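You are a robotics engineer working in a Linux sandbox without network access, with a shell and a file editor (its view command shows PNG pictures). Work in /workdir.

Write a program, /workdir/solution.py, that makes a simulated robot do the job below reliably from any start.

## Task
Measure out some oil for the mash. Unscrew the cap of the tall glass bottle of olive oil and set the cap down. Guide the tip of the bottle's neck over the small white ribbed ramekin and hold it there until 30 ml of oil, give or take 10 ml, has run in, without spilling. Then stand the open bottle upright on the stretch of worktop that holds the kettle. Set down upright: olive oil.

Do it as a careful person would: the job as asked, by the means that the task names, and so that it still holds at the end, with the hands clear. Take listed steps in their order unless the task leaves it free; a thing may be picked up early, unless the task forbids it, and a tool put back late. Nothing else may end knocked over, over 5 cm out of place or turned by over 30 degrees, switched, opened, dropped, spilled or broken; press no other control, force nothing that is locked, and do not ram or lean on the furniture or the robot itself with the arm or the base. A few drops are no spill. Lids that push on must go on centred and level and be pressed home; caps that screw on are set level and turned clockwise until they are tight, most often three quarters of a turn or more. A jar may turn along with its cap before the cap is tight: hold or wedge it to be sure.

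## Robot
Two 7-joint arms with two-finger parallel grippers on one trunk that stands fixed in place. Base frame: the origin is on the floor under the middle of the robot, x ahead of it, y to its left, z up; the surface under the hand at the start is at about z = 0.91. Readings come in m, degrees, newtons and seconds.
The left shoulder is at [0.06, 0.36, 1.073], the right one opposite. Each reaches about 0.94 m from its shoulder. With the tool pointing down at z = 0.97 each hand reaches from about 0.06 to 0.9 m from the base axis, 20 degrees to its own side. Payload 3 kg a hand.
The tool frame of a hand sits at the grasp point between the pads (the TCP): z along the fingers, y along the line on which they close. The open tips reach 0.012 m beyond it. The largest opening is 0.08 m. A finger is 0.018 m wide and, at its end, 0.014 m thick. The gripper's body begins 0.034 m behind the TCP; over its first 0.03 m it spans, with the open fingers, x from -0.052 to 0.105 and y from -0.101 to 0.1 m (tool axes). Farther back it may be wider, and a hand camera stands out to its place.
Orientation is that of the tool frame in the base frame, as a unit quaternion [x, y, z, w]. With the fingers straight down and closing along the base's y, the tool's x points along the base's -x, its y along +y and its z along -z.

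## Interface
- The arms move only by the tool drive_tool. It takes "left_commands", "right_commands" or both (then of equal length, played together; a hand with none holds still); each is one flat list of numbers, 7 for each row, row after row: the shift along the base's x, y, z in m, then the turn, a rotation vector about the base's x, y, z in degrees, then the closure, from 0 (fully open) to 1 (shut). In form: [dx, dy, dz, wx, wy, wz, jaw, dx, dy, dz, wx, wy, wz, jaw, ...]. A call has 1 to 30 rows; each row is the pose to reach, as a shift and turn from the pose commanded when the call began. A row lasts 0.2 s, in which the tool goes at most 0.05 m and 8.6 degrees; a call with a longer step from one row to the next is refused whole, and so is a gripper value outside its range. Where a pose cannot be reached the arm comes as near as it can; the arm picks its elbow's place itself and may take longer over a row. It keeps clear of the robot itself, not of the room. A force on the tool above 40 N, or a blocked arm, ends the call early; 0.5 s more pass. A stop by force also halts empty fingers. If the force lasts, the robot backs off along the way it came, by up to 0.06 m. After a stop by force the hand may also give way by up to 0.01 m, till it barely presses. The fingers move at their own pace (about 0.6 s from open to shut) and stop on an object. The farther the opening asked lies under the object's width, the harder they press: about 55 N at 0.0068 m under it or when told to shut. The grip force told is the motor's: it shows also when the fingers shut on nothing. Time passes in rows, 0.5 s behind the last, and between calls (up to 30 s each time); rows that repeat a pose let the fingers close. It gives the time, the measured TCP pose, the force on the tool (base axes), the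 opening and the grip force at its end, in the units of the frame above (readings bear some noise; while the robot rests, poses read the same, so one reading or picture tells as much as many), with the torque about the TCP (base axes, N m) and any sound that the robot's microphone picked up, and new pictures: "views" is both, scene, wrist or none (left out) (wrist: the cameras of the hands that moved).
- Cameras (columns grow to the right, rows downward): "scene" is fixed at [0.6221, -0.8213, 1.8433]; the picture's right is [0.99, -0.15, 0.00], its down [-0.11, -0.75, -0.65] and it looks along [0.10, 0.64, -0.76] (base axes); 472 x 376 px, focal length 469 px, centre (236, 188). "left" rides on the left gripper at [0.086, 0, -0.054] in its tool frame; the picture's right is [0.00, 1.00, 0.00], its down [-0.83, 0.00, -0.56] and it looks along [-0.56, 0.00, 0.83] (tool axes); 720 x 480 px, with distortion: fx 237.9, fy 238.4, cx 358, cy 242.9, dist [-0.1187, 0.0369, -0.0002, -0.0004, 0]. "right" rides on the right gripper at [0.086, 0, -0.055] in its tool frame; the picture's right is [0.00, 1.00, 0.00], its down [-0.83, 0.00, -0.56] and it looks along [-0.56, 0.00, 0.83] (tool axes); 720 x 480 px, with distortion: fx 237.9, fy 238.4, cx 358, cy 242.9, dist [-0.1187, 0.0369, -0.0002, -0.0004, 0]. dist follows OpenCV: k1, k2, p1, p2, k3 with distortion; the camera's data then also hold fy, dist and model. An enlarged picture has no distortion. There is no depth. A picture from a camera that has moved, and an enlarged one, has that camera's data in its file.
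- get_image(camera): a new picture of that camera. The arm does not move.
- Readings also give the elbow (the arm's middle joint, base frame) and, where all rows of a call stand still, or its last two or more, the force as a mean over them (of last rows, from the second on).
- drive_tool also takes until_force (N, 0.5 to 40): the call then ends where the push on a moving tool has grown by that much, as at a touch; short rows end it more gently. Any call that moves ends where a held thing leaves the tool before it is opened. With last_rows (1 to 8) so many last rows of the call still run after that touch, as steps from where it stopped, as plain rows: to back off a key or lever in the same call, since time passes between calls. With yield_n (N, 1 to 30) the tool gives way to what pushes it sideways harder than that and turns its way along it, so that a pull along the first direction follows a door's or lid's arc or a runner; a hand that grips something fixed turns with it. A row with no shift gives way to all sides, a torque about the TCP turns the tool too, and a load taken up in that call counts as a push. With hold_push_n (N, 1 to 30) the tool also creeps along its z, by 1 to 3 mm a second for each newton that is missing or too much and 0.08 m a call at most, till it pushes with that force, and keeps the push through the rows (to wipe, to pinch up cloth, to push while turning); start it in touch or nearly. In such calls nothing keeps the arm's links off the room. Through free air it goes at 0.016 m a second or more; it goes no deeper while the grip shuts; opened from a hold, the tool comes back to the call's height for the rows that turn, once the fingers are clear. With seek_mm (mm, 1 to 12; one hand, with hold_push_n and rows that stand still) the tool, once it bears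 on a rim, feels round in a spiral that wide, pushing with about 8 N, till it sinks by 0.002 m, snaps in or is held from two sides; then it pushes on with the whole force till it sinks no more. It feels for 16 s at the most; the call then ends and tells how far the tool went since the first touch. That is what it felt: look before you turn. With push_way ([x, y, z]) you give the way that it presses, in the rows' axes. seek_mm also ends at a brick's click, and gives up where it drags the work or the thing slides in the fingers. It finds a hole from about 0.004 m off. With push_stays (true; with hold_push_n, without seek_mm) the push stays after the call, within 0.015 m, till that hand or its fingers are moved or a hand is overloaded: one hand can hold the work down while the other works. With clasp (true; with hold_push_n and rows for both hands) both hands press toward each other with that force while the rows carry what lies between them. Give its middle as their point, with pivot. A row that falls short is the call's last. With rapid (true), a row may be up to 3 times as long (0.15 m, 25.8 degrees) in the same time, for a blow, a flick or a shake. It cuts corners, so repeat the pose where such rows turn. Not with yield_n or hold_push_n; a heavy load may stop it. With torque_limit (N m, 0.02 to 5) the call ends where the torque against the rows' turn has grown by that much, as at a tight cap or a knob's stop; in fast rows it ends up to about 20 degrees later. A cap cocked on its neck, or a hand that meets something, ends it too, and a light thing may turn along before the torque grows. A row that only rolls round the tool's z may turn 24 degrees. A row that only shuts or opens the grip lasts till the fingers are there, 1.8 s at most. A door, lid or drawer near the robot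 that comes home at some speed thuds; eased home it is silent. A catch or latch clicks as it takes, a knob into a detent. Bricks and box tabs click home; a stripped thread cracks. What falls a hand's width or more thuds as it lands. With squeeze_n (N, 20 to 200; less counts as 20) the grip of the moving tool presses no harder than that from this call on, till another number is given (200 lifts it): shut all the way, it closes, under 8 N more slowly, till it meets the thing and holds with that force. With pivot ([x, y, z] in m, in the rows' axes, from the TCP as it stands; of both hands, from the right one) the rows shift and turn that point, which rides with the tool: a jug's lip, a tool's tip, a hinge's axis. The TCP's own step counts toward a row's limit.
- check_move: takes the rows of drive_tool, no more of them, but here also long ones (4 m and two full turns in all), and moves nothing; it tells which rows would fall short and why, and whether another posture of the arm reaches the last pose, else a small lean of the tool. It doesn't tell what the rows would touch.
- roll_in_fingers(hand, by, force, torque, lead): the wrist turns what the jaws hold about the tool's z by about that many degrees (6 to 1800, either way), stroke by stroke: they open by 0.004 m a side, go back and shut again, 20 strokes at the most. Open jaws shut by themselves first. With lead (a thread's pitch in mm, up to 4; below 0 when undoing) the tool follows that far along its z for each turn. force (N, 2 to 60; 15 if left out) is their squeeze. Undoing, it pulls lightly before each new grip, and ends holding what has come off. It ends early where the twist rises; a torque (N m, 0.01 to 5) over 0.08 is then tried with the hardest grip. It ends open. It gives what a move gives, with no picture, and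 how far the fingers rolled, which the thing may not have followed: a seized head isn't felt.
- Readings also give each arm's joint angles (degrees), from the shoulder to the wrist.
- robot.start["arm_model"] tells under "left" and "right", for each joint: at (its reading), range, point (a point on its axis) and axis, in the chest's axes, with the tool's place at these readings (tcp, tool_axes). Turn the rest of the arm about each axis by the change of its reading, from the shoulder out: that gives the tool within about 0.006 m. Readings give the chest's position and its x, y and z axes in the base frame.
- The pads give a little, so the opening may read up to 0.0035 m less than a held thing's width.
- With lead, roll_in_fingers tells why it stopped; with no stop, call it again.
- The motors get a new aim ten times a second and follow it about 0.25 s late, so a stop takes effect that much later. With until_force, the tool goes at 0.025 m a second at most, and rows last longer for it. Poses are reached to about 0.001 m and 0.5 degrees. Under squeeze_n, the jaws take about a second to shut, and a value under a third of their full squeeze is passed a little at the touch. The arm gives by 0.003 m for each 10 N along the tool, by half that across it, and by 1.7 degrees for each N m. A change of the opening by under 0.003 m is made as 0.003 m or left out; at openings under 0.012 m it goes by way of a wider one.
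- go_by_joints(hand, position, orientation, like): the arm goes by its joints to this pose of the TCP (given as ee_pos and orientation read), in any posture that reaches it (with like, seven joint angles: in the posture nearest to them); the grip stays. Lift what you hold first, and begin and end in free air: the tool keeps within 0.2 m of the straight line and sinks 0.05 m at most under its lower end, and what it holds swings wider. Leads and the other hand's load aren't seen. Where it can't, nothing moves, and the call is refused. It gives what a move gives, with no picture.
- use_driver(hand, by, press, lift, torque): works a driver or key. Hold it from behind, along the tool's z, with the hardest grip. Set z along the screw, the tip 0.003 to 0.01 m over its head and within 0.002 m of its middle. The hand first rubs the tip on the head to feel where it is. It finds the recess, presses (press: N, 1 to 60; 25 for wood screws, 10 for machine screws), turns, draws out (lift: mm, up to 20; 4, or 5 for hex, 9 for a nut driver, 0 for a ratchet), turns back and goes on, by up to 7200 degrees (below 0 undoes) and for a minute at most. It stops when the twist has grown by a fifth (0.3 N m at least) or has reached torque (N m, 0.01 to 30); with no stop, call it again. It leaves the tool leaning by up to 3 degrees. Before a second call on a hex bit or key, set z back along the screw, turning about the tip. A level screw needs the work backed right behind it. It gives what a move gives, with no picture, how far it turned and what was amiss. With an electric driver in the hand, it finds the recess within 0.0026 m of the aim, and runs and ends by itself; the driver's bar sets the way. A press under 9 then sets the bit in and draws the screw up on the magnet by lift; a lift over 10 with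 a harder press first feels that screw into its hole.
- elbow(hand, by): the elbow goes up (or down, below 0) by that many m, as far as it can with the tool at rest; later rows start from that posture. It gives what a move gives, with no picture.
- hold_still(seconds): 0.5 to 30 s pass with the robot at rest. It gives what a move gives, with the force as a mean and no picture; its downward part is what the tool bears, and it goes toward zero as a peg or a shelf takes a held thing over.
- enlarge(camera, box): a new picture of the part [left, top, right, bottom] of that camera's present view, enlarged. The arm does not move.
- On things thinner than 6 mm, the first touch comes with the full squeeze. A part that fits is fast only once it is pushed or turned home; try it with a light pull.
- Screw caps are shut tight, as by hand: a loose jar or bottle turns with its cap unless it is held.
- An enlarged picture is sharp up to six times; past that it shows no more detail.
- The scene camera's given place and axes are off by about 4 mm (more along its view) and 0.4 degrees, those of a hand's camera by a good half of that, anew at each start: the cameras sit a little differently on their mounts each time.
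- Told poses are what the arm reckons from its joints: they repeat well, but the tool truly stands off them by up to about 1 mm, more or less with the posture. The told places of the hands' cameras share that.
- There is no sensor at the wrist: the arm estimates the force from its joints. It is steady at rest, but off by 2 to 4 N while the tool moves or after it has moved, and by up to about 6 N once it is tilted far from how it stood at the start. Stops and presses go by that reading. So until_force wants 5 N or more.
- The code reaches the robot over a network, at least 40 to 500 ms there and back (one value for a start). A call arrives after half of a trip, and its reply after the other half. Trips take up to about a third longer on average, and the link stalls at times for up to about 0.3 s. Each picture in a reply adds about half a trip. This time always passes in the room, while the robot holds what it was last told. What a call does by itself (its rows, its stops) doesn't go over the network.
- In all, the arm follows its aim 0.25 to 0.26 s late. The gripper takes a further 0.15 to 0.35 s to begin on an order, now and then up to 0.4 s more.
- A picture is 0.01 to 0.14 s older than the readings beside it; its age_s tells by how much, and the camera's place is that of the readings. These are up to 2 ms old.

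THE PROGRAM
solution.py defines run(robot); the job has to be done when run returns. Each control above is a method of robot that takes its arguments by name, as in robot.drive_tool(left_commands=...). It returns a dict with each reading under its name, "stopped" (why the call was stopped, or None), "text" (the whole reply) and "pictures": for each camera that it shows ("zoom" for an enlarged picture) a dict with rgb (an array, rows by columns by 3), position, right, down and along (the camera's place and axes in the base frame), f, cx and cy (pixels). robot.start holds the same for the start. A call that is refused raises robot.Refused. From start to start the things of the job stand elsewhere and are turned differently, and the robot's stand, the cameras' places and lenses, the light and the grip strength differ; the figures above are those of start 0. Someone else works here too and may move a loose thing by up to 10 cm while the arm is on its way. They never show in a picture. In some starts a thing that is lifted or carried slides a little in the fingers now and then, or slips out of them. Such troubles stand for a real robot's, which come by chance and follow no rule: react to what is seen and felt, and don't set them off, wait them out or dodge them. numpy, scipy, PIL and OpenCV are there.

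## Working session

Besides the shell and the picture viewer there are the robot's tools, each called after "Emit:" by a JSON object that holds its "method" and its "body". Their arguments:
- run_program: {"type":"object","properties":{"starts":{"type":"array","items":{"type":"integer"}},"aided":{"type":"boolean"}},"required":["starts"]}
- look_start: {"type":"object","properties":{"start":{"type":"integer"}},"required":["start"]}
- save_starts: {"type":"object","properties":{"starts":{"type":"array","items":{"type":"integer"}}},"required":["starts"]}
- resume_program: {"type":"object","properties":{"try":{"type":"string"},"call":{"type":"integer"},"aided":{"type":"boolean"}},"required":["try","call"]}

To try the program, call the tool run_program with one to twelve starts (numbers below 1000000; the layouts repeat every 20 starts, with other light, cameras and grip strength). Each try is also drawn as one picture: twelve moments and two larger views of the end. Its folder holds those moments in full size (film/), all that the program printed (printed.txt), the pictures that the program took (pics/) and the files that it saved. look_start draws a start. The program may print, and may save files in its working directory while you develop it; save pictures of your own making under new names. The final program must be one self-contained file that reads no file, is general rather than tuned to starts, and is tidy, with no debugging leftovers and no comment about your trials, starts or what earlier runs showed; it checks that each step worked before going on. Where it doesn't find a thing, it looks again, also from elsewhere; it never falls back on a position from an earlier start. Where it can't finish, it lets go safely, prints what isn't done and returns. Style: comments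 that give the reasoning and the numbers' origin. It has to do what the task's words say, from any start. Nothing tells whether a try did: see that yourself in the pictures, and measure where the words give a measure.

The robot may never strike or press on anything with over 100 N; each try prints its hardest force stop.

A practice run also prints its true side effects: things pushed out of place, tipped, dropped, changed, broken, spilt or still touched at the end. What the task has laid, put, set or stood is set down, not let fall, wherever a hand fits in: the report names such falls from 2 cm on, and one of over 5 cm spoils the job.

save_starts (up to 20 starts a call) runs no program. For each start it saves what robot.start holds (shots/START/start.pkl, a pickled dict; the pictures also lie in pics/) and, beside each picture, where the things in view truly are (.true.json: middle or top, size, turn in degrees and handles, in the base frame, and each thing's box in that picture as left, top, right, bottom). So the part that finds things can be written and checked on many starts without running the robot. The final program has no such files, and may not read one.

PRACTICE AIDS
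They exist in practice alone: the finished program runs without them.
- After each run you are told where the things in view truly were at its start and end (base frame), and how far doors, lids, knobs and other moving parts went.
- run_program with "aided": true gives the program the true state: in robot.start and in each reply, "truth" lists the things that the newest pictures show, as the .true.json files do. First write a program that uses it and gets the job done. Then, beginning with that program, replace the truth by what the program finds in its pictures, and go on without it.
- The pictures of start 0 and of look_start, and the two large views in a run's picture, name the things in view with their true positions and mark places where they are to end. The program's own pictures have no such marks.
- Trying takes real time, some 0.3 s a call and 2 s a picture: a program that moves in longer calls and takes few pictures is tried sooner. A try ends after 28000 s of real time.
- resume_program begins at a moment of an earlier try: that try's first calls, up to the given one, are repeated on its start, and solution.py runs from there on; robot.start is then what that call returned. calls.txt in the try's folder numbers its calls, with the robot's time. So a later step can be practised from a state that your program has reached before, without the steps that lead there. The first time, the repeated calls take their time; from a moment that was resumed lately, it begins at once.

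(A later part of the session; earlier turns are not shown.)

```bash
cd /workdir; cat dev/src/60_rig.py; sed -n 1,290p dev/src/70_job.py
```

```text
# =================================================================================================
# The robot's controls in this program's terms: poses, postures and Views
# =================================================================================================

class Rig:
    def __init__(self, robot):
        self.robot, self.state = robot, dict(robot.start)
        self.closure = dict.fromkeys(OTHER, 0.0)
        self.first_views = {camera: View(picture) for camera, picture in robot.start["pictures"].items()}
        self.first_poses = {hand: self.pose(hand) for hand in OTHER}

    def call(self, control, **arguments):
        reply = getattr(self.robot, control)(**arguments)
        self.state.update(reply)
        if "left the tool" in (reply.get("stopped") or ""):
            raise Changed("the load slipped out of the fingers")
        return reply

    def pose(self, hand):
        return (np.array(self.state[hand + "_ee_pos"]),
                Rotation.from_quat(self.state[hand + "_orientation"]).as_matrix())

    def posture(self, hand):
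        return rad(self.state[hand + "_joint angles"])

    def gap(self, hand):
        return self.state[hand + "_finger_gap"]

    def rows(self, hand, poses):
        """Rows counted from the measured pose, so that each call makes up for the arm's sag."""
        position, axes = self.pose(hand)
        return {hand + "_commands": [float(value) for p, r in poses for value in (
            *(p - position), *np.degrees(turn_between(axes, r)), self.closure[hand])]}

    def drive(self, hand, poses, **options):
        """Through the poses, one to a row.  Gives the reason if the robot stopped on the way."""
        for first in range(0, len(poses), 30):
            stopped = self.call("drive_tool", **self.rows(hand, poses[first:first + 30]), **options)["stopped"]
            if stopped:
                return stopped
        return None

    def move(self, hand, corners, step=0.02, turn=rad(6)):
        """On straight lines through free air, at that much for each row of 0.2 s."""
        stopped = self.drive(hand, through(self.pose(hand), corners, step, turn))
        (position, axes), (goal, goal_axes) = self.pose(hand), corners[-1]
        if stopped or np.linalg.norm(position - goal) > 0.01 or np.linalg.norm(turn_between(axes, goal_axes)) > rad(4):
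            raise Changed(f"the {hand} hand fell short: {stopped or 'out of reach'}")

    def shift(self, hand, offset, step=0.02):
        position, axes = self.pose(hand)
        self.move(hand, [(position + offset, axes)], step)

    def touch_down(self, hand, height, step, force):
        """Sink until the push has grown by that force; whether that came above the given height."""
        pose = self.pose(hand)
        return bool(self.drive(hand, straight(pose, (at_height(pose[0], height), pose[1]), step), until_force=force))

    def jaws(self, hand, opening, **options):
        """Drive the fingers to that opening; the rows after the first let them settle."""
        self.closure[hand] = float(np.clip(1 - opening / 0.08, 0, 1))
        self.drive(hand, [self.pose(hand)] * 4, **options)

    def hop(self, hand, arm, q):
        """By the joints to a posture nearby, in two halves if the robot will not do it in one."""
        position, axes = arm.pose(q)
        try:
            stopped = self.call("go_by_joints", hand=hand, position=position.tolist(), like=np.degrees(q).tolist(),
                                orientation=Rotation.from_matrix(axes).as_quat().tolist())["stopped"]
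        except self.robot.Refused as refusal:
            if np.abs(q - self.posture(hand)).max() < rad(10):
                raise Changed(f"the {hand} arm's way was refused: {refusal}") from refusal
            self.hop(hand, arm, (q + self.posture(hand)) / 2)
            return self.hop(hand, arm, q)
        # Joints 1 and 3 can trade many degrees with little effect, so compare where the links are.
        if stopped or np.linalg.norm(arm.balls(q) - arm.balls(self.posture(hand)), axis=1).max() > 0.04:
            raise Changed(f"the {hand} arm left its way: {stopped or 'another posture'}")

    def camera_place(self, camera):
        if camera == "scene":
            return self.first_views[camera].origin
        position, axes = self.pose(camera)
        return position + axes @ CAMERA_PLACE

    def pixels(self, camera, points):
        """Where the points would show in a picture taken now."""
        if camera != "scene":
            (position, axes), (first_position, first_axes) = self.pose(camera), self.first_poses[camera]
            points = (points - position) @ axes @ first_axes.T + first_position
        return self.first_views[camera].project(points)

    def frames(self, camera, points):
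        if camera != "scene":
            return in_frame(points, *self.pose(camera), slack=0.15)
        pixels = self.pixels(camera, points)
        return ((pixels > 0) & (pixels < self.first_views[camera].size)).all()

    def box(self, camera, points):
        size, pixels = self.first_views[camera].size, self.pixels(camera, points)
        low = np.clip(pixels.min(0), 0, size - 41)
        return np.concatenate([low, np.clip(pixels.max(0), low + 40, size - 1)]).astype(int).tolist()

    def look(self, camera, box=None):
        if box is None:
            return View(self.call("get_image", camera=camera)["pictures"][camera])
        return View(self.call("enlarge", camera=camera, box=box)["pictures"]["zoom"])

    def zoom(self, camera, points):
        return self.look(camera, self.box(camera, points))


# =================================================================================================
# The job
# =================================================================================================

EMPTY = 0.015                   # fingers that read less than this hold nothing
FIRST_TILT, LAST_TILT = 80.0, 112.0     # degrees: the shoulder holds the oil back at first, and nothing at last


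def region(low, high, height):
    """Points that span a rectangle of the worktop and the air above it up to that height."""
    return np.array([at_height([x, y], z) for x in np.linspace(low[0], high[0], 3)
                     for y in np.linspace(low[1], high[1], 3) for z in (0, height)])


class Gauge:
    """A resting hand's camera on the ramekin."""

    def __init__(self, rig, eye, xy):
        self.rig, self.eye = rig, eye
        self.box = rig.box(eye, region(xy - 0.06, xy + 0.06, RAMEKIN_HEIGHT))
        view = rig.look(eye, self.box)
        self.seen, self.score = find_ramekin([view], xy - 0.016, xy + 0.016)
        self.rim, share = fit_rim(view, self.seen)
        print(f"DEV gauge {self.rim} {self.score:.2f} {share:.2f} {self.rim[:2] - xy}")
        if self.score < 0.4 or share < 0.5:
            raise Changed("the ramekin is no longer where it stood")

    def look(self, screen):
        """A new picture, which must show the ramekin in its place unless the hull `screen` hides it."""
        view = self.rig.look(self.eye, self.box)
        if len(unscreened(view, self.rim + circle(RAMEKIN_RADIUS, 0, 30), screen)) > 20:
            seen, score = find_ramekin([view], self.seen - 0.012, self.seen + 0.012)
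            if score < 0.45 * self.score or np.linalg.norm(seen - self.seen) > 0.004:
                print(f"DEV gauge look {seen - self.seen} {score:.2f}")
                raise Changed("the ramekin has been moved")
        return view

    def read(self, screen):
        oil = read_oil(self.look(screen), self.rim, screen)
        if oil is None:
            raise Changed("the hand hides the oil")
        return oil


class Job:
    def __init__(self, robot):
        self.rig, self.planner = Rig(robot), Planner(robot.start)
        self.world = self.home = None
        self.holder = self.hold = None      # the hand that has the bottle, and its Hold
        self.camera_bias = None             # how far off that hand's camera sees the bottle's shoulder
        self.first_looks = {}               # where each camera saw the cap before an arm set out for it
        self.cap_hand = None
        self.oil, self.regrips = 0.0, 0
        self.next_tilt = FIRST_TILT         # where metering starts, or goes on after a pause
        self.unscrewed = self.poured = self.stood = False

    def open_steps(self):
        steps = {"unscrewing the cap": self.unscrewed, "setting the cap down": self.unscrewed and not self.cap_hand,
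                 f"measuring the oil ({self.oil:.0f} ml so far)": self.poured, "standing the bottle": self.stood}
        return [step for step, done in steps.items() if not done]

    def do(self):
        self.survey()
        for _ in range(25):
            try:
                self.carry_on()
                return
            except Changed as change:
                print(f"Planning anew: {change}.")
                self.take_stock()
        raise Failed("the scene kept changing")

    def carry_on(self):
        """Do the steps that are still open."""
        if self.holder:
            self.right_bottle()
            if self.hold is NECK or self.wants_new_grip():
                self.regrips += 1
                self.stand_bottle()
        if not self.holder and not self.stood:
            self.take_bottle()
        if not self.unscrewed:
            self.unscrew()
        if self.cap_hand:
            self.set_cap_down()
        if not self.poured:
            self.pour()
        if self.holder:
            self.stand_bottle()

    def take_stock(self):
        """After a surprise: see what the hands still hold and where the loose things are."""
        if self.holder and self.rig.gap(self.holder) < EMPTY:
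            hand, pose = self.holder, self.rig.pose(self.holder)
            self.world = replace(self.world, bottle=self.hold.foot(*pose)[:2])
            self.holder = self.hold = None
            # The bottle stands beside the shut fingers, which would knock it over if they opened here.
            self.rig.move(hand, [backed_off(pose)], 0.01)
            self.rig.jaws(hand, 0.08)
        if self.cap_hand and self.rig.gap(self.cap_hand) < EMPTY:
            print("The cap slipped out of the fingers.")
            self.rig.jaws(self.cap_hand, 0.08)
            self.cap_hand = None
        if not self.holder:
            self.locate_bottle(self.world.bottle - DRIFT, self.world.bottle + DRIFT)
            self.stood = self.poured and self.world.inside_stretch(self.world.bottle) > 0.04
        self.locate_ramekin(self.world.ramekin - DRIFT, self.world.ramekin + DRIFT)

    def clear_away(self):
        """Set down whatever the hands still hold and draw them back, as far as that can be done."""
        def bottle():
            if self.holder:
                self.right_bottle()
                self.stand_bottle()

        def cap():
            if self.cap_hand:
                self.set_cap_down()

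        for step in (cap, bottle, bottle, cap, lambda: self.park("left"), lambda: self.park("right")):
            try:
                step()
            except (Failed, Changed, self.rig.robot.Refused) as reason:
                print(f"While clearing away: {reason}.")

    # ---- Moving ----

    def postures(self):
        return {hand: self.rig.posture(hand) for hand in OTHER}

    def load(self, hand):
        return self.hold.balls if hand == self.holder else HELD_CAP if hand == self.cap_hand else None

    def hull(self, hand):
        return self.planner.hull(hand, self.rig.posture(hand), self.load(hand))

    def travel(self, hand, goal, check=None):
        """Take a hand to a posture through free air; whether there was a way."""
        q = self.rig.posture(hand)
        way = self.planner.route(hand, q, goal, self.world, self.load(hand), self.hull(OTHER[hand]))
        for start, end in zip([q] + (way or []), way or []):
            # In hops of 45 degrees at most the arm has no other way to choose than the planned one.
            for hop in np.linspace(start, end, 2 + int(np.abs(end - start).max() / rad(45)))[1:]:
                self.rig.hop(hand, self.planner.arms[hand], hop)
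                if check:
                    check()
        return way is not None

    def park(self, hand):
        arm = self.planner.arms[hand]
        if self.world and np.abs(arm.balls(self.rig.posture(hand)) - arm.balls(self.home[hand])).max() > 0.04:
            self.travel(hand, self.home[hand])

    # ---- Finding things ----

    def survey(self):
        # Side by side and half a metre up, under the wall cupboard, each camera has the whole worktop.
        axes, rows = tool_axes(0.0, rad(78), np.pi), {}
        for hand, y in (("left", 0.12), ("right", -0.28)):
            position, start_axes = self.rig.pose(hand)
            goal, turn = np.array([0.45, y, 1.45]) - axes @ CAMERA_PLACE, turn_between(start_axes, axes)
            rows.update(self.rig.rows(hand, [(position + (goal - position) * k,
                                              Rotation.from_rotvec(turn * k).as_matrix() @ start_axes)
                                             for k in np.linspace(0.1, 1, 10)]))
        self.rig.call("drive_tool", **rows)
        self.home = self.postures()
        ahead = np.concatenate([region([0.44, -0.52], [1.1, 0.26], 0), [[0.9, -0.1, 1.2]]])
        views = [self.rig.zoom(hand, ahead) for hand in ("right", "left")]
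        for view in views + [self.rig.first_views["scene"]]:
            corner, score = find_corner(view)
            if score > 0.18:
                break
        else:
            raise Failed("the worktop's edges were not found")
        low, high = corner + 0.02, corner + STRETCH
        kettle, score = find_kettle(views, low + [0.2, 0], high - 0.07)
        if score < 0.4:
            raise Failed("the kettle was not found")
        self.world = World(corner, kettle, unsure=((low + high) / 2, 0.3))
        high = high - [0.2, 0]      # behind that stand only the kettle and the washing-up things
        self.locate_bottle(low - 0.02, high)
        self.locate_ramekin(low, high)
        tumbler, score = find_tumbler(views, low, high)
        self.world = replace(self.world, tumbler=tumbler if score > 0.2 else None)

    def sees(self, camera, points):
        screen = [np.concatenate(parts) for parts in zip(*(self.hull(hand) for hand in OTHER if hand != camera))]
        return (camera != self.holder and self.rig.frames(camera, points)
                and in_sight(points, self.rig.camera_place(camera)[None], self.world, screen)[0])

    def cameras_on(self, points):
        """Cameras to look for a thing with: first as they stand, then from new places."""
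        yield from (camera for camera in ("right", "left", "scene")
                    if camera != self.holder and self.rig.frames(camera, points.mean(0)[None]))
        for hand in ("right", "left") * 3:
            if hand != self.holder:
                other = self.hull(OTHER[hand])
                middle = points.mean(0) + circle(0.06, 0, 4)
                q = self.planner.viewpoint(hand, middle, self.world, other, other, self.rig.posture(hand),
                                           (0.35, 0.6), rad([25, 60]), self.planner.random.normal(0, 0.6) + rad([-30, 30]))
                if q is not None and self.travel(hand, q):
                    yield hand

    def locate_bottle(self, low, high):
        self.world = replace(self.world, bottle=None, unsure=((low + high) / 2, (high - low).max() / 2))
        for camera in self.cameras_on(region(low, high, CAP_TOP)):
            view = self.rig.zoom(camera, region(low - 0.03, high + 0.03, CAP_TOP))
            xy, score = (None, 0) if self.unscrewed else find_cap(view, low, high, CAP_TOP)
            if score > 0.3:
                self.world = replace(self.world, unsure=(xy, 0.06))
            else:
                xy = find_bottle(view, low, high, 0.004)[0]
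            view = self.rig.zoom(camera, region(xy - 0.05, xy + 0.05, CAP_TOP))
            xy, yaw, score = find_bottle(view, xy - 0.015, xy + 0.015, 0.003)
            print(f"DEV bottle {camera} {xy} {np.degrees(yaw):.0f} {score:.2f}")
            if score > 0.33:
                self.world = replace(self.world, bottle=xy, yaw=yaw, unsure=None)
                return
        raise Failed("the bottle was not found standing on the worktop")

    def locate_ramekin(self, low, high):
        for camera in self.cameras_on(region(low, high, RAMEKIN_HEIGHT)):
            view = self.rig.zoom(camera, region(low - 0.05, high + 0.05, RAMEKIN_HEIGHT))
            xy = find_ramekin([view], low, high)[0]
            view = self.rig.zoom(camera, region(xy - 0.06, xy + 0.06, RAMEKIN_HEIGHT))
            xy, score = find_ramekin([view], xy - 0.01, xy + 0.01)
            print(f"DEV ramekin {camera} {xy} {score:.2f}")
            if score > 0.4:
                self.world = replace(self.world, ramekin=xy)
                return
        raise Failed("the ramekin was not found")

    def confirm_bottle(self, moving):
        """Someone may move the bottle while an arm is on its way: see that its cap is still there."""
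        xy = self.world.bottle
        top = at_height(xy, CAP_TOP) + circle(CAP_RADIUS, 0, 4)
        for camera in ("scene", OTHER[moving]):
            if not self.unscrewed and self.sees(camera, top):
                view = self.rig.zoom(camera, region(xy - 0.05, xy + 0.05, 0.06) + UP * (CAP_TOP - 0.04))
                seen, score = find_cap(view, xy - 0.028, xy + 0.028, CAP_TOP)
                print(f"DEV confirm {camera} {seen - xy} {score:.2f}")
                # A camera's mounting error is up to 20 mm here, so compare it with its own first look.
                if score < 0.3 or np.linalg.norm(seen - self.first_looks.setdefault(camera, seen)) > 0.006:
                    raise Changed("the bottle is no longer where it stood")
                return

    # ---- Handling the bottle ----

    def take_bottle(self):
        """Grip the bottle's body, or move it by the neck if the job cannot be done where it stands."""
        planner, situation = self.planner, (self.world, self.postures(), not self.unscrewed)
        for least in (ENOUGH_ROOM, 0.007):
            move = (planner.find(planner.grip_for_job, *situation, least=least)
                    or planner.find(planner.move_by_neck, *situation, least=least))
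            if move:
                break
        else:
            raise Failed("there is no room to take hold of the bottle")
        if move.place is None:
            self.grip(move, BODY)
        else:
            self.grip(move, NECK)
            self.carry(NECK.pose(move.place, move.azimuth), move.detour)
            self.put_down()
            self.park(move.hand)
            raise Changed("the bottle now stands where there is room to work")

    def grip(self, move, hold):
        hand, arm = move.hand, self.planner.arms[move.hand]
        pose = arm.pose(move.grip)
        self.park(OTHER[hand])
        self.rig.jaws(hand, 0.08, squeeze_n=200)
        self.first_looks = {}
        self.confirm_bottle(hand)
        ready = arm.follow(move.grip, straight(pose, backed_off(pose)))[0][-1]
        if not self.travel(hand, ready, lambda: self.confirm_bottle(hand)):
            raise Changed("there is no way to the bottle")
        # The jaws have 9 mm to spare on each side, so the hand's own camera has the last word on that.
        # The distance it judges no better than the earlier look did: take the mean.
        ahead = pose[1][:2, 2]
        xy, score = centre_bottle(self.rig.look(hand), self.world.bottle, self.world.yaw)
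        print(f"DEV centre {xy} {xy - self.world.bottle} {score:.2f}")
        if score < 0.15 or np.linalg.norm(xy - self.world.bottle) > 0.02:
            raise Changed("the bottle is not in front of the hand")
        pose = hold.pose(xy - ahead * (ahead @ (xy - self.world.bottle)) / 2, np.arctan2(ahead[1], ahead[0]))
        self.rig.move(hand, [backed_off(pose), backed_off(pose, BACK_OFF / 2)], 0.012)
        self.confirm_bottle(hand)
        self.rig.move(hand, [pose], 0.008)
```

```bash
cd /workdir; sed -n 290,600p dev/src/70_job.py; cat dev/shim.py; cat dev/sum.py; cat dev/rl.py; cat /tmp/b.py
```

```text
        self.rig.move(hand, [pose], 0.008)
        self.rig.jaws(hand, 0.0)
        # The pads give up to 3.5 mm; a grip askew on the corners would read wider.
        if not -0.005 < self.rig.gap(hand) - hold.width < 0.004:
            self.rig.jaws(hand, 0.08)
            self.rig.move(hand, [backed_off(pose)], 0.01)
            raise Changed("the fingers did not close on the glass as they should")
        self.holder, self.hold, self.stood = hand, hold, False
        # While the bottle is held, its yaw counts from the hand's.
        self.world = replace(self.world, bottle=None, yaw=self.world.yaw - self.azimuth())
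        if hold is BODY:
            # The bottle still stands, so the shoulder's place is known and the rest is the camera's error.
            seen, score = find_shoulder(self.rig.look(hand), self.rig.pose(hand))
            self.camera_bias = np.clip(seen - hold.point(SHOULDER)[::2], -0.008, 0.008) * (score > 0.2)
            print(f"DEV bias {seen - hold.point(SHOULDER)[::2]} {score:.2f}")

    def azimuth(self):
        ahead = self.rig.pose(self.holder)[1][:, 2]
        return np.arctan2(ahead[1], ahead[0])

    def has_slid(self):
        """Look how the bottle sits in the fingers, and take that over if it is clearly not as before."""
        if self.rig.gap(self.holder) < EMPTY:
            raise Changed("the bottle slipped out of the fingers")
        if self.hold is NECK:       # the bead under the cap rests on the fingers
            return False
        seen, score = find_shoulder(self.rig.look(self.holder), self.rig.pose(self.holder))
        above, ahead = seen - self.camera_bias
        # A shift along the fingers comes mostly of a turn about the pads, and in part of a creep.
        pitch = np.arctan2(0.75 * (BODY.short - ahead), above)
        hold = Hold(SHOULDER - above, ahead + above * np.tan(pitch), pitch, BODY.width)
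        print(f"DEV hold {hold.height:.4f} {hold.short:.4f} {np.degrees(hold.pitch):.1f} {score:.2f}")
        # That tells the mouth's place to 4 mm; the ramekin leaves 25 mm to spare on all sides.
        if score < 0.2 or np.linalg.norm(hold.point(BOTTLE_HEIGHT) - self.hold.point(BOTTLE_HEIGHT)) < 0.01:
            return False
        self.hold = hold
        return True

    def wants_new_grip(self):
        """A bottle that has slid 25 mm or is working out of the finger tips might not bear another slide."""
        askew = self.hold.height > BODY.height + 0.025 or abs(self.hold.pitch) > rad(7)
        return askew and not self.poured and self.regrips < 4

    def carry(self, goal, detour, gauge=None):
        """Lift the bottle and take it to above the goal, in short legs so that a slide is soon noticed."""
        hand, (lift, bend) = self.holder, detour
        start = self.rig.pose(hand)
        for pose in through(start, carry_corners(start, goal, self.hold.height + lift, bend), 0.05, rad(20)):
            self.rig.move(hand, [pose], 0.012, rad(4))
            if self.has_slid():
                raise Changed("the bottle slid in the fingers")
            if gauge:
                gauge.look(self.hull(hand))

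    def put_down(self):
        """Set the bottle upright where it is, lower it until it stands, let go and draw back."""
        self.has_slid()
        hand, hold = self.holder, self.hold
        foot = hold.foot(*self.rig.pose(hand))
        position, axes = hold.pose(foot, self.azimuth())
        self.rig.move(hand, [(position + UP * np.clip(foot[2] - TOP, 0.006, 0.02), axes)], 0.006, rad(2))
        # 8 N is well above the force reading's wander; at 1.5 mm a row the late stop adds little.
        if not self.rig.touch_down(hand, hold.height - 0.015, 0.0015, 8):
            raise Failed("the bottle found no ground")
        pose = self.rig.pose(hand)
        self.world = replace(self.world, bottle=hold.foot(*pose)[:2], yaw=self.world.yaw + self.azimuth())
        self.holder = self.hold = None
        self.rig.jaws(hand, hold.width + 0.006)     # a bottle that leans a little settles between the pads
        self.rig.jaws(hand, 0.08)
        self.rig.move(hand, [backed_off(pose)], 0.01)
        xy, score = centre_bottle(self.rig.look(hand), self.world.bottle, self.world.yaw)
        print(f"DEV stood {xy} {xy - self.world.bottle} {score:.2f}")
        if score < 0.15:
            raise Changed("the bottle does not stand where it was let go")
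        self.world, self.stood = replace(self.world, bottle=(xy + self.world.bottle) / 2), self.poured

    def stand_bottle(self):
        """Stand the bottle at the nearest roomy place on the kettle's worktop."""
        hand = self.holder
        move = self.planner.find(self.planner.stand, hand, self.rig.posture(hand), self.hold, self.world, least=0)
        if move is None:
            raise Failed("there is no room to stand the bottle")
        self.park(OTHER[hand])
        if move.detour:
            self.carry(self.hold.pose(move.place, move.azimuth), move.detour)
        self.put_down()

    # ---- The cap ----

    def unscrew(self):
        hand, arm = OTHER[self.holder], self.planner.arms[OTHER[self.holder]]
        xy = self.hold.foot(*self.rig.pose(self.holder))[:2]
        holding = self.planner.hull(self.holder, self.rig.posture(self.holder))
        q = self.planner.find(self.planner.unscrewing, hand, xy, self.world, holding, self.rig.posture(hand))
        if q is None:
            self.stand_bottle()
            raise Changed("the other hand has no room at the cap")
        low = arm.pose(q)
        q = arm.follow(q, straight(low, backed_off(low, 0.045)))[0][-1]
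        # Undoing turns the hand anticlockwise from above.  It first stands at the end of a stroke.
        quarter = np.eye(7)[6] * np.pi / 2 * np.sign(arm.chain(q)[3][6, 2])
        if not self.travel(hand, q + quarter):
            raise Changed("there is no way to the cap")
        # Two looks half a turn apart: the camera's mounting error cancels in their mean.
        seen = [self.look_at_cap(hand, xy, CAP_TOP)]
        position, axes = self.rig.pose(hand)
        self.rig.move(hand, [(position, Rotation.from_rotvec(-UP * turn).as_matrix() @ axes)
                             for turn in (np.pi / 2, np.pi)], turn=rad(8))
        seen.append(self.look_at_cap(hand, xy, CAP_TOP))
        print(f"DEV cap {seen[0]} {seen[1]} {xy}")
        if seen[0] is None or seen[1] is None:
            self.stand_bottle()
            raise Changed("the cap is not where the held bottle should have it")
        xy, axes = np.mean(seen, 0), self.rig.pose(hand)[1]
        self.rig.jaws(hand, 0.048)
        self.rig.move(hand, [(at_height(xy, CAP_GRIP_HEIGHT + height), axes) for height in (0.03, 0)], 0.008)
        # 20 N turns the cap; under a harder grip its knurls stay hooked on a pad.  The pitch is 3 mm.
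        for _ in range(3):
            stopped = self.rig.call("roll_in_fingers", hand=hand, by=-540, force=20, lead=-3)["stopped"] or ""
            if "come off" in stopped:
                break
        else:
            self.rig.shift(hand, UP * 0.045)
            raise Failed("the cap would not come off")
        self.unscrewed, self.cap_hand, self.rig.closure[hand] = True, hand, 1.0
        self.rig.jaws(hand, 0.0, squeeze_n=20)
        self.rig.shift(hand, UP * 0.05, 0.008)

    def look_at_cap(self, hand, xy, top):
        """Where this hand's camera sees the cap near that place, or None."""
        view = self.rig.zoom(hand, at_height(xy, top - 0.01) + np.concatenate([circle(0.04, z, 6) for z in (-0.015, 0.015)]))
        seen, score = find_cap(view, xy - 0.02, xy + 0.02, top)
        print(f"DEV look_at_cap {seen} {score:.2f} {refine_cap(view, seen, top)}")
        return refine_cap(view, seen, top)[0] if score > 0.2 else None

    def set_cap_down(self):
        hand, holder, planner = self.cap_hand, OTHER[self.cap_hand], self.planner
        sweeps = [self.hull(holder)]
        pour = self.holder and planner.find(planner.pour, holder, self.rig.posture(holder), self.hold, self.world)
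        if pour:
            sweeps.insert(0, planner.hull(holder, pour.trail, self.hold.balls))
        for sweep in sweeps:
            q = planner.find(planner.cap_place, hand, self.world, sweeps[-1], sweep, self.rig.posture(hand))
            if q is not None and self.travel(hand, q):
                break
        else:
            raise Changed("there is no way to a place for the cap")
        position, axes = planner.arms[hand].pose(q)
        xy = position[:2]
        self.rig.move(hand, [(at_height(xy, 0.026), axes)], 0.012)
        if not self.rig.touch_down(hand, 0.004, 0.001, 5):
            raise Failed("the cap found no ground")
        self.cap_hand, self.world = None, replace(self.world, cap=xy)
        for _ in range(3):
            self.rig.jaws(hand, 0.05)
            low = self.rig.pose(hand)
            self.rig.shift(hand, UP * 0.008, 0.002)
            self.rig.jaws(hand, 0.08)
            if self.look_at_cap(hand, xy, 0.02) is not None:
                break
            # It clings to a pad: bring it back down and rub it off on the worktop.
            self.rig.jaws(hand, 0.05)
            self.rig.move(hand, [low], 0.002)
        self.rig.shift(hand, UP * 0.05, 0.01)

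    # ---- Pouring ----

    def pour(self):
        hand, eye, planner = self.holder, OTHER[self.holder], self.planner
        plan = planner.find(planner.pour, hand, self.rig.posture(hand), self.hold, self.world)
        post = plan and planner.find(planner.watching, hand, plan, self.world, self.rig.posture(eye))
        if post is None or not self.travel(eye, post):
            self.stand_bottle()
            raise Changed("the oil cannot be poured and watched from this grip")
        gauge = Gauge(self.rig, eye, self.world.ramekin)
        self.world = replace(self.world, ramekin=gauge.seen)

        def tilted(degrees):
            return pour_pose(gauge.seen, self.hold, plan.azimuth, plan.side * rad(degrees))

        def tilt_to(degrees):
            """Roll the wrist that far, and keep the mouth over the ramekin if the bottle has slid."""
            way = [tilted(between) for between in np.arange(self.tilt() + 10, degrees, 10)] + [tilted(degrees)]
            self.rig.move(hand, way, 0.012, rad(4))
            gauge.look(self.hull(hand))
            if self.has_slid():
                way = through(self.rig.pose(hand), [tilted(degrees), tilted(100)])
                if planner.play(hand, self.rig.posture(hand), way, self.world, self.hold.balls, self.hull(eye))[1] < 0:
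                    raise Changed("the bottle slid in the fingers")
                tilt_to(degrees)

        self.carry(tilted(1e-6), plan.detour, gauge)
        tilt_to(self.next_tilt - 12)
        self.oil = gauge.read(self.hull(hand))
        for _ in range(6):
            if self.oil > DOSE - 4:
                break
            tilt_to(self.next_tilt)
            try:
                self.meter(gauge, tilted)
            finally:
                if self.rig.gap(hand) > EMPTY:
                    self.rig.drive(hand, through(self.rig.pose(hand), [tilted(self.tilt() - 14)], 0.02, rad(7)))
            self.rig.call("hold_still", seconds=2.0)    # for the last drops, and for the oil to settle
            self.oil = gauge.read(self.hull(hand))
            print(f"DEV oil {self.oil:.1f}")
        self.poured = abs(self.oil - DOSE) < 10
        if not self.poured:
            raise Failed(f"there are {self.oil:.0f} ml in the ramekin")
        self.right_bottle()

    def meter(self, gauge, tilted):
        """Tilt on in small steps until oil runs, and hold until it is time to stop.

        The thick oil comes 2 to 3 s after the tilt allows it.  Each degree then lets out about 22 ml,
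        at first 4 ml a second and ever more slowly.
        """
        hand, tilt, readings, stepped = self.holder, self.next_tilt, [], self.rig.state["time"]
        while tilt < LAST_TILT:
            now, oil = self.rig.state["time"], gauge.read(self.hull(hand))
            rate = lead = 0.0
            if readings:
                then, before = next((entry for entry in readings[::-1] if now - entry[0] > 2.0), readings[0])
                rate = max(oil - before, 0) / (now - then)
                # A round takes 0.6 s and 2.5 trips over the link, stopping 0.5 s and 1.5 trips.  With
                # half a round on top, stopping now and after the next look miss by the same.
                period = min(now - readings[-1][0], 2.2)
                lead = 0.5 + 0.6 * (period - 0.6) + period / 2
            readings.append((now, oil))
            self.oil, self.next_tilt = oil, tilt - 1.5
            print(f"DEV t {now:.1f} tilt {tilt:.1f} {self.tilt():.2f} oil {oil:.1f} rate {rate:.1f} lead {lead:.1f}")
            if oil + rate * lead >= DOSE:
                break
            dry = oil < 1
            if dry or (rate < 0.5 and now - stepped > 3):
                # With the bottle under half full, nothing runs before 88 degrees.
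                step = 0.5 if not dry else 0.6 if tilt > 88 else 1.5
                (p0, r0), (p1, r1) = tilted(tilt), tilted(tilt + step)
                row = [*(p1 - p0).tolist(), *np.degrees(turn_between(r0, r1)).tolist(), 1.0]
                self.rig.call("drive_tool", **{hand + "_commands": row * 3})
                tilt, stepped = tilt + step, self.rig.state["time"]
                if dry and self.has_slid():
                    break
            else:
                self.rig.call("hold_still", seconds=0.5)

    def tilt(self):
        """How many degrees the hand that holds the bottle is rolled."""
        axes = self.rig.pose(self.holder)[1]
        return abs(np.degrees(np.arctan2(axes[2, 1], axes[2, 0])))

    def right_bottle(self):
        """Roll a tilted bottle upright, at first with its mouth staying where it is."""
        if self.tilt() < 5:
            return
        hand, azimuth = self.holder, self.azimuth()
        position, axes = self.rig.pose(hand)
        roll = rad(self.tilt()) * np.sign(-axes[2, 1])
        spot = position[:2] + stream_offset(self.hold, azimuth, roll)
        best = -np.inf
        for lift in (0, 0.03, 0.07):    # higher, if something has been moved to where the foot comes down
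            poses = [pour_pose(spot, self.hold, azimuth, roll * share) for share in np.linspace(0.92, 1e-6, 12)]
            poses = [(p + UP * lift, r) for p, r in poses]
            room = self.planner.play(hand, self.rig.posture(hand), through((position, axes), poses),
                                     self.world, self.hold.balls)[1]
            if min(room, 0) > best + 0.003:
                way, best = poses, min(room, 0)
        self.rig.move(hand, way, 0.015, rad(8))
        self.has_slid()


def run(robot):
    job = Job(robot)
    try:
        job.do()
    except (Failed, Changed, robot.Refused) as reason:
        print(f"Giving up: {reason}.")
    job.clear_away()
    if job.open_steps():
        print(f"Not done: {'; '.join(job.open_steps())}.")
    else:
        print(f"Done: {job.oil:.0f} ml of oil are in the ramekin, and the open bottle stands on the worktop.")


# ======== development shim: logs every call; never part of the final program ========
import pickle as _pk, sys as _sys, time as _time, traceback as _tb
_real_run = run
class _Proxy:
    def __init__(s, robot):
        s._r = robot; s.start = robot.start; s.Refused = robot.Refused; s.log = []; s.st = {}; s.n = 0; s.seen = {}; s.cpu = _time.process_time()
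    def __getattr__(s, name):
        def f(**kw):
            s.n += 1; cpu = _time.process_time() - s.cpu
            who = [fr.name for fr in _tb.extract_stack()[:-1] if fr.name not in ('call', 'look', 'zoom', 'drive', 'move', 'shift', 'do', 'carry_on', 'run', '<lambda>', '<module>', '_run_code', '_run_module_as_main')][-3:]
            try:
                r = getattr(s._r, name)(**kw)
            except s.Refused as e:
                print('#%d REFUSED %s %s' % (s.n, name, e)); raise
            hand = kw.get('hand') or ('left' if 'left_commands' in kw else 'right' if 'right_commands' in kw else None)
            line = '#%d %s %s %s' % (s.n, r.get('time', ''), '/'.join(who), name[:5])
            if hand:
                line += ' %s %s F%s gap %.4f q%s' % (hand[0], r[hand + '_ee_pos'], r[hand + '_ft_force'], r[hand + '_finger_gap'], [round(x) for x in r[hand + '_joint angles']])
                if 'like' in kw: line += ' dq %.1f' % np.abs(np.array(kw['like']) - r[hand + '_joint angles']).max()
            else: line += ' ' + str(kw.get('camera', ''))
            if cpu > 1: line += ' cpu %.1f' % cpu
            if r.get('stopped'): line += ' STOP ' + r['stopped']
            extra = [l for l in r['text'].split('\n') if l.strip() and not l.startswith(('left_', 'right_', 'chest', 'time', 'taken', 'stops so', 'left joints allow', 'right joints allow', 'stopped')) and 'times; it has' not in l]
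            if extra: line += ' TEXT ' + ' | '.join(extra)[:300]
            for t in r.get('truth') or []:
                if t['name'] in ('olive oil bottle', 'ramekin', 'tumbler') or (t['name'] == 'lid' and t['size'][0] < 0.04):
                    v = (*t['centre'], t['yaw'], t.get('tilt', 0))
                    if s.seen.get(t['name']) != v: line += '\n      TRUE %s %s' % (t['name'], v); s.seen[t['name']] = v
            print(line); s.st.update({k: v for k, v in r.items() if k not in ('pictures', 'truth', 'text')})
            for c, p in (r.get('pictures') or {}).items():
                s.log.append(dict(n=s.n, who=who, camera=kw.get('camera', c), kind=c, pic={k: v for k, v in p.items() if k != 'rgb'}, truth=r.get('truth'),
                                  state=dict(s.st)))
            s.cpu = _time.process_time()
            return r
        return f
def run(robot):
    np.set_printoptions(suppress=True, precision=4, linewidth=200)
    proxy = _Proxy(robot); out = _sys.stdout; _sys.stdout = open('log.txt', 'w')
    try:
        _real_run(proxy)
    except Exception:
        _tb.print_exc(file=_sys.stdout)
    finally:
        _pk.dump(proxy.log, open('log.pkl', 'wb'))
        _sys.stdout.close(); _sys.stdout = out
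        print(*[l[:160] for l in open('log.txt').read().split('\n') if l and not l.startswith(('#', 'DEV', '  '))][-6:], sep='\n')
import sys,re,glob,numpy as np
def nums(s): return [float(x) for x in re.findall(r'-?\d+\.?\d*(?:e-?\d+)?',s)]
for d in sorted(sum((glob.glob('/workdir/runs/%s*'%p) for p in sys.argv[1:]),[]),key=lambda d:(d.split('/')[-1][:3],int(d.split('start')[-1]))):
    try: L=open(d+'/log.txt').read().split('\n')
    except OSError: continue
    out=[]; holds=[]; oil=[]; n=''; true={}; conf=[]; tilt=None; cpu=0; dq=0
    for l in L:
        if l.startswith('#'):
            n=l.split()[0]
            m=re.search(r'cpu ([\d.]+)',l); cpu=max(cpu,float(m[1])) if m else cpu
            if 'REFUSED' in l: out.append('\n  '+l[:200])
            elif ' STOP ' in l and 'come off' not in l and 'touch_down' not in l: out.append('\n  '+l[:110]+l[l.index(' STOP'):][:150])
            elif 'out of reach' in l or 'thud' in l: out.append('\n  '+l[:60]+l[l.index(' TEXT'):][:150])
        elif l.startswith('      TRUE'):
            name=l.split('TRUE ')[1].split(' (')[0]; v=np.array(nums(l[l.index('('):]))
            if name in('ramekin','tumbler') and name in true and np.abs(v-true[name])[:3].max()>.0015: out.append('\n  %s MOVED %s %s->%s '%(n,name,true[name],v))
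            true[name]=v
        elif l.startswith('DEV hold'): holds.append(nums(l))
        elif l.startswith('DEV t '):
            v=nums(l)
            if v[3]>=1: oil.append(('|%.1f° '%v[1] if v[1]!=tilt else '')+'%.0f'%v[3]); tilt=v[1]
        elif l.startswith('DEV oil'): oil.append('=%.1f'%nums(l)[0]); tilt=None
        elif l.startswith('DEV confirm'): conf.append(nums(l)[-1])
        elif l.startswith('DEV bottle'): out.append('bot:%s:%.2f'%(l.split()[2][0],nums(l)[-1]))
        elif l.startswith('DEV ramekin'): out.append('ram:%s:%.2f'%(l.split()[2][0],nums(l)[-1]))
        elif l.startswith(('DEV centre','DEV stood')): v=nums(l); out.append('%s:%.0fmm:%.2f'%(l.split()[1],1e3*np.hypot(*v[2:4]),v[-1]))
        elif l.startswith('DEV bias'): v=nums(l); out.append('bias:%.0f,%.0f:%.2f'%(v[0]*1e3,v[1]*1e3,v[2]))
        elif l.startswith('DEV look_at_cap'): out.append('cap:%.2f'%nums(l)[2])
        elif l.startswith('DEV cap'): pass
        elif l.startswith('DEV gauge look'): out.append(l[4:])
        elif l.startswith('DEV gauge'): v=nums(l); out.append('gauge:%.2f/%.2f'%(v[3],v[4]))
        elif l.startswith('DEV'): out.append('<'+l[4:120]+'>')
        elif l.strip(): out.append('\n  %s %s'%(n,l[:200].replace('Planning anew','ANEW')))
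    print('==',d.split('/')[-1],'cpu',cpu,'conf',min(conf or [0]),' '.join(out))
    if holds: H=np.array(holds); print('  hold h %.3f..%.3f pitch %.0f..%.0f score>=%.2f'%(H[:,0].min(),H[:,0].max(),H[:,2].min(),H[:,2].max(),H[:,3].min()),' oil',' '.join(oil))
import pickle,glob,sys,os; sys.path.insert(0,'/workdir/dev')
import numpy as np
from PIL import Image
from mont import mont
from sol import *
np.set_printoptions(suppress=True,precision=4,linewidth=200)
def runlog(pat):
    d=sorted(glob.glob(f'/workdir/runs/{pat}*'))[-1] if not pat.startswith('/') else pat
    L=pickle.load(open(d+'/log.pkl','rb')); files=sorted(glob.glob(d+'/pics/*.png'))
    files=[f for f in files if not os.path.basename(f).startswith('000')]
    assert len(files)==len(L),(len(files),len(L))
    for e,f in zip(L,files): e['file']=f; e['run']=os.path.basename(d)
    return L
def rgb(e): return np.array(Image.open(e['file']).convert('RGB'))
def view(e): return View(dict(e['pic'],rgb=rgb(e)))
def true(e,name):
    for t in e['truth'] or []:
        if t['name']==name and (name!='lid' or t['size'][0]<.04): return t
def show(es,cols=3,sz=(480,320),out='/workdir/dev/a.png'):
    mont([rgb(e) for e in es],out,cols,sz,['%s #%d %s'%(e['run'],e['n'],e['who'][-1]) for e in es])
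import sys,time; sys.path.insert(0,'dev')
from rl import *
from plot import *
def prof(view,rim):
    floor = rim + UP * (RAMEKIN_FLOOR - RAMEKIN_HEIGHT + RIM_BEAD)
    wall = floor + RAMEKIN_BORE * heading(np.arctan2(*(rim - view.origin)[1::-1]) + rad(np.r_[-50:51]))
    heights = np.arange(-0.003, 0.024, 0.0001)
    g=np.median(view.sample(view.blurred(view.green, rim, 0.0002), wall[:, None] + heights[:, None] * UP), 0)
    l=np.median(view.sample(view.blurred(view.log, rim, 0.0002), wall[:, None] + heights[:, None] * UP), 0)
    return heights*np.pi*RAMEKIN_BORE**2*1e6,g-np.median(g[-50:]),l-np.median(l[-50:],0),np.exp(np.median(l[-50:],0))-8
import re
def gauge_runs(r):
    """(entry, rim, at_rest) for all reads"""
    L=open(glob.glob('runs/'+r)[0]+'/log.txt').read().split('\n'); n=0; rims=[]
    for l in L:
        if l.startswith('#'): n=int(l.split()[0][1:])
        if l.startswith('DEV gauge ['): rims.append((n,np.array([float(x) for x in re.findall(r'-?\d+\.?\d*',l)[:3]])))
    return [(e,[x for m,x in rims if m<=e['n']][-1],e['who'][-2]!='meter') for e in runlog(r) if e['who'][-1]=='read']
if __name__=='__main__':
  P=[]; S=[]
  for r in ('025_start4','025_start2','025_start6','025_start7','025_start9','024_start0'):
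    G=gauge_runs(r); rest=[i for i,g in enumerate(G) if g[2] and i and not G[i-1][2]]
    if r=='024_start0': rest=rest[-1:]
    ids=[0,rest[0]-1,rest[0]]+rest[1:3]; A=[(i,)+prof(view(G[i][0]),G[i][1]) for i in ids]
    print(r,A[2][4],G[0][0]['pic']['position'],G[0][1],rgb(G[0][0]).shape)
    P+=[panel([(a[1],a[2],a[0]) for a in A],(-10,60),(-.1,.3),(470,230),title=r+' green'),panel([(a[1],a[3][:,0],a[0]) for a in A],(-10,60),(-1.2,.3),(470,230),title='red'),panel([(a[1],a[3][:,2]-a[3][:,0],a[0]) for a in A],(-10,60),(-.7,.3),(470,230),title='blue-red')]
    S+=[G[rest[0]-1][0],G[rest[0]][0]]
  save(P,3); show(S,4,(360,300),'/workdir/dev/b.png')
```

```bash
cd /workdir; cp /tmp/b.py dev/gb.py; cat dev/plot.py | head -30; cat dev/ed.py; python3 dev/gb.py
```

```text
import numpy as np, cv2
from PIL import Image
COL=[(230,25,75),(60,180,75),(0,130,200),(245,130,48),(145,30,180),(70,200,200),(240,50,230),(128,128,0),(0,0,128),(0,0,0),(170,110,40),(128,128,128)]
def panel(curves,xl,yl,size=(700,350),xt=None,yt=None,title='',dots=False):
    W,H=size; im=np.full((H,W,3),255,np.uint8)
    X=lambda x:(40+(np.asarray(x,float)-xl[0])/(xl[1]-xl[0])*(W-50)); Y=lambda y:(H-20-(np.asarray(y,float)-yl[0])/(yl[1]-yl[0])*(H-30))
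    for x in (xt if xt is not None else np.linspace(*xl,8)): cv2.line(im,(int(X(x)),0),(int(X(x)),H-20),(225,)*3); cv2.putText(im,'%g'%round(x,3),(int(X(x))-10,H-5),0,.35,(0,0,0))
    for y in (yt if yt is not None else np.linspace(*yl,6)): cv2.line(im,(40,int(Y(y))),(W,int(Y(y))),(225,)*3); cv2.putText(im,'%g'%round(y,3),(0,int(Y(y))+3),0,.35,(0,0,0))
    for k,(x,y,n) in enumerate(curves):
        p=np.column_stack([X(x),Y(y)]); p=np.clip(p[np.isfinite(p).all(1)],-5000,5000).astype(np.int32)
        cv2.polylines(im,[p],False,COL[k%12],1,cv2.LINE_AA)
        if dots:
            for q in p: cv2.circle(im,tuple(map(int,q)),2,COL[k%12],-1)
        cv2.putText(im,str(n),(W-110,14+12*k),0,.38,COL[k%12])
    cv2.putText(im,title,(50,14),0,.45,(0,0,0)); return im
def save(panels,cols=2,out='/workdir/dev/a.png'):
    panels=list(panels)
    while len(panels)%cols: panels.append(panels[0]*0)
    Image.fromarray(np.vstack([np.hstack(panels[i:i+cols]) for i in range(0,len(panels),cols)])).save(out)
def sub(path, pairs):
    path='/workdir/dev/src/'+path if '/' not in path else path
    s=open(path).read()
    for a,b in pairs:
        assert s.count(a)==1,(path,a,s.count(a))
        s=s.replace(a,b)
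    open(path,'w').write(s)
def between(path,a,b,new):
    path='/workdir/dev/src/'+path if '/' not in path else path
    s=open(path).read(); assert s.count(a)==1,(a,s.count(a))
    i=s.index(a); j=s.index(b,i) if b else len(s)
    open(path,'w').write(s[:i]+new+s[j:])
025_start4 [47.7447 40.3243 30.0852] [0.4224 0.0315 1.2589] [ 0.5991 -0.1224  0.9565] (482, 720, 3)
025_start2 [84.2067 74.1018 58.785 ] [ 0.7877 -0.1241  1.211 ] [ 0.5868 -0.0976  0.9595] (482, 720, 3)
025_start6 [92.4912 84.2219 68.2591] [ 0.7843 -0.0177  1.2275] [0.5699 0.0724 0.9613] (482, 720, 3)
025_start7 [92.4937 82.5141 66.5304] [ 0.5694 -0.3176  1.2715] [ 0.5305 -0.1083  0.9583] (482, 720, 3)
025_start9 [88.9904 86.7234 75.808 ] [ 0.3726 -0.2148  1.2121] [ 0.5686 -0.1968  0.9599] (482, 720, 3)
024_start0 [145.6984 133.328  111.6431] [0.5338 0.0906 1.2297] [0.7349 0.0418 0.9594] (482, 720, 3)
```

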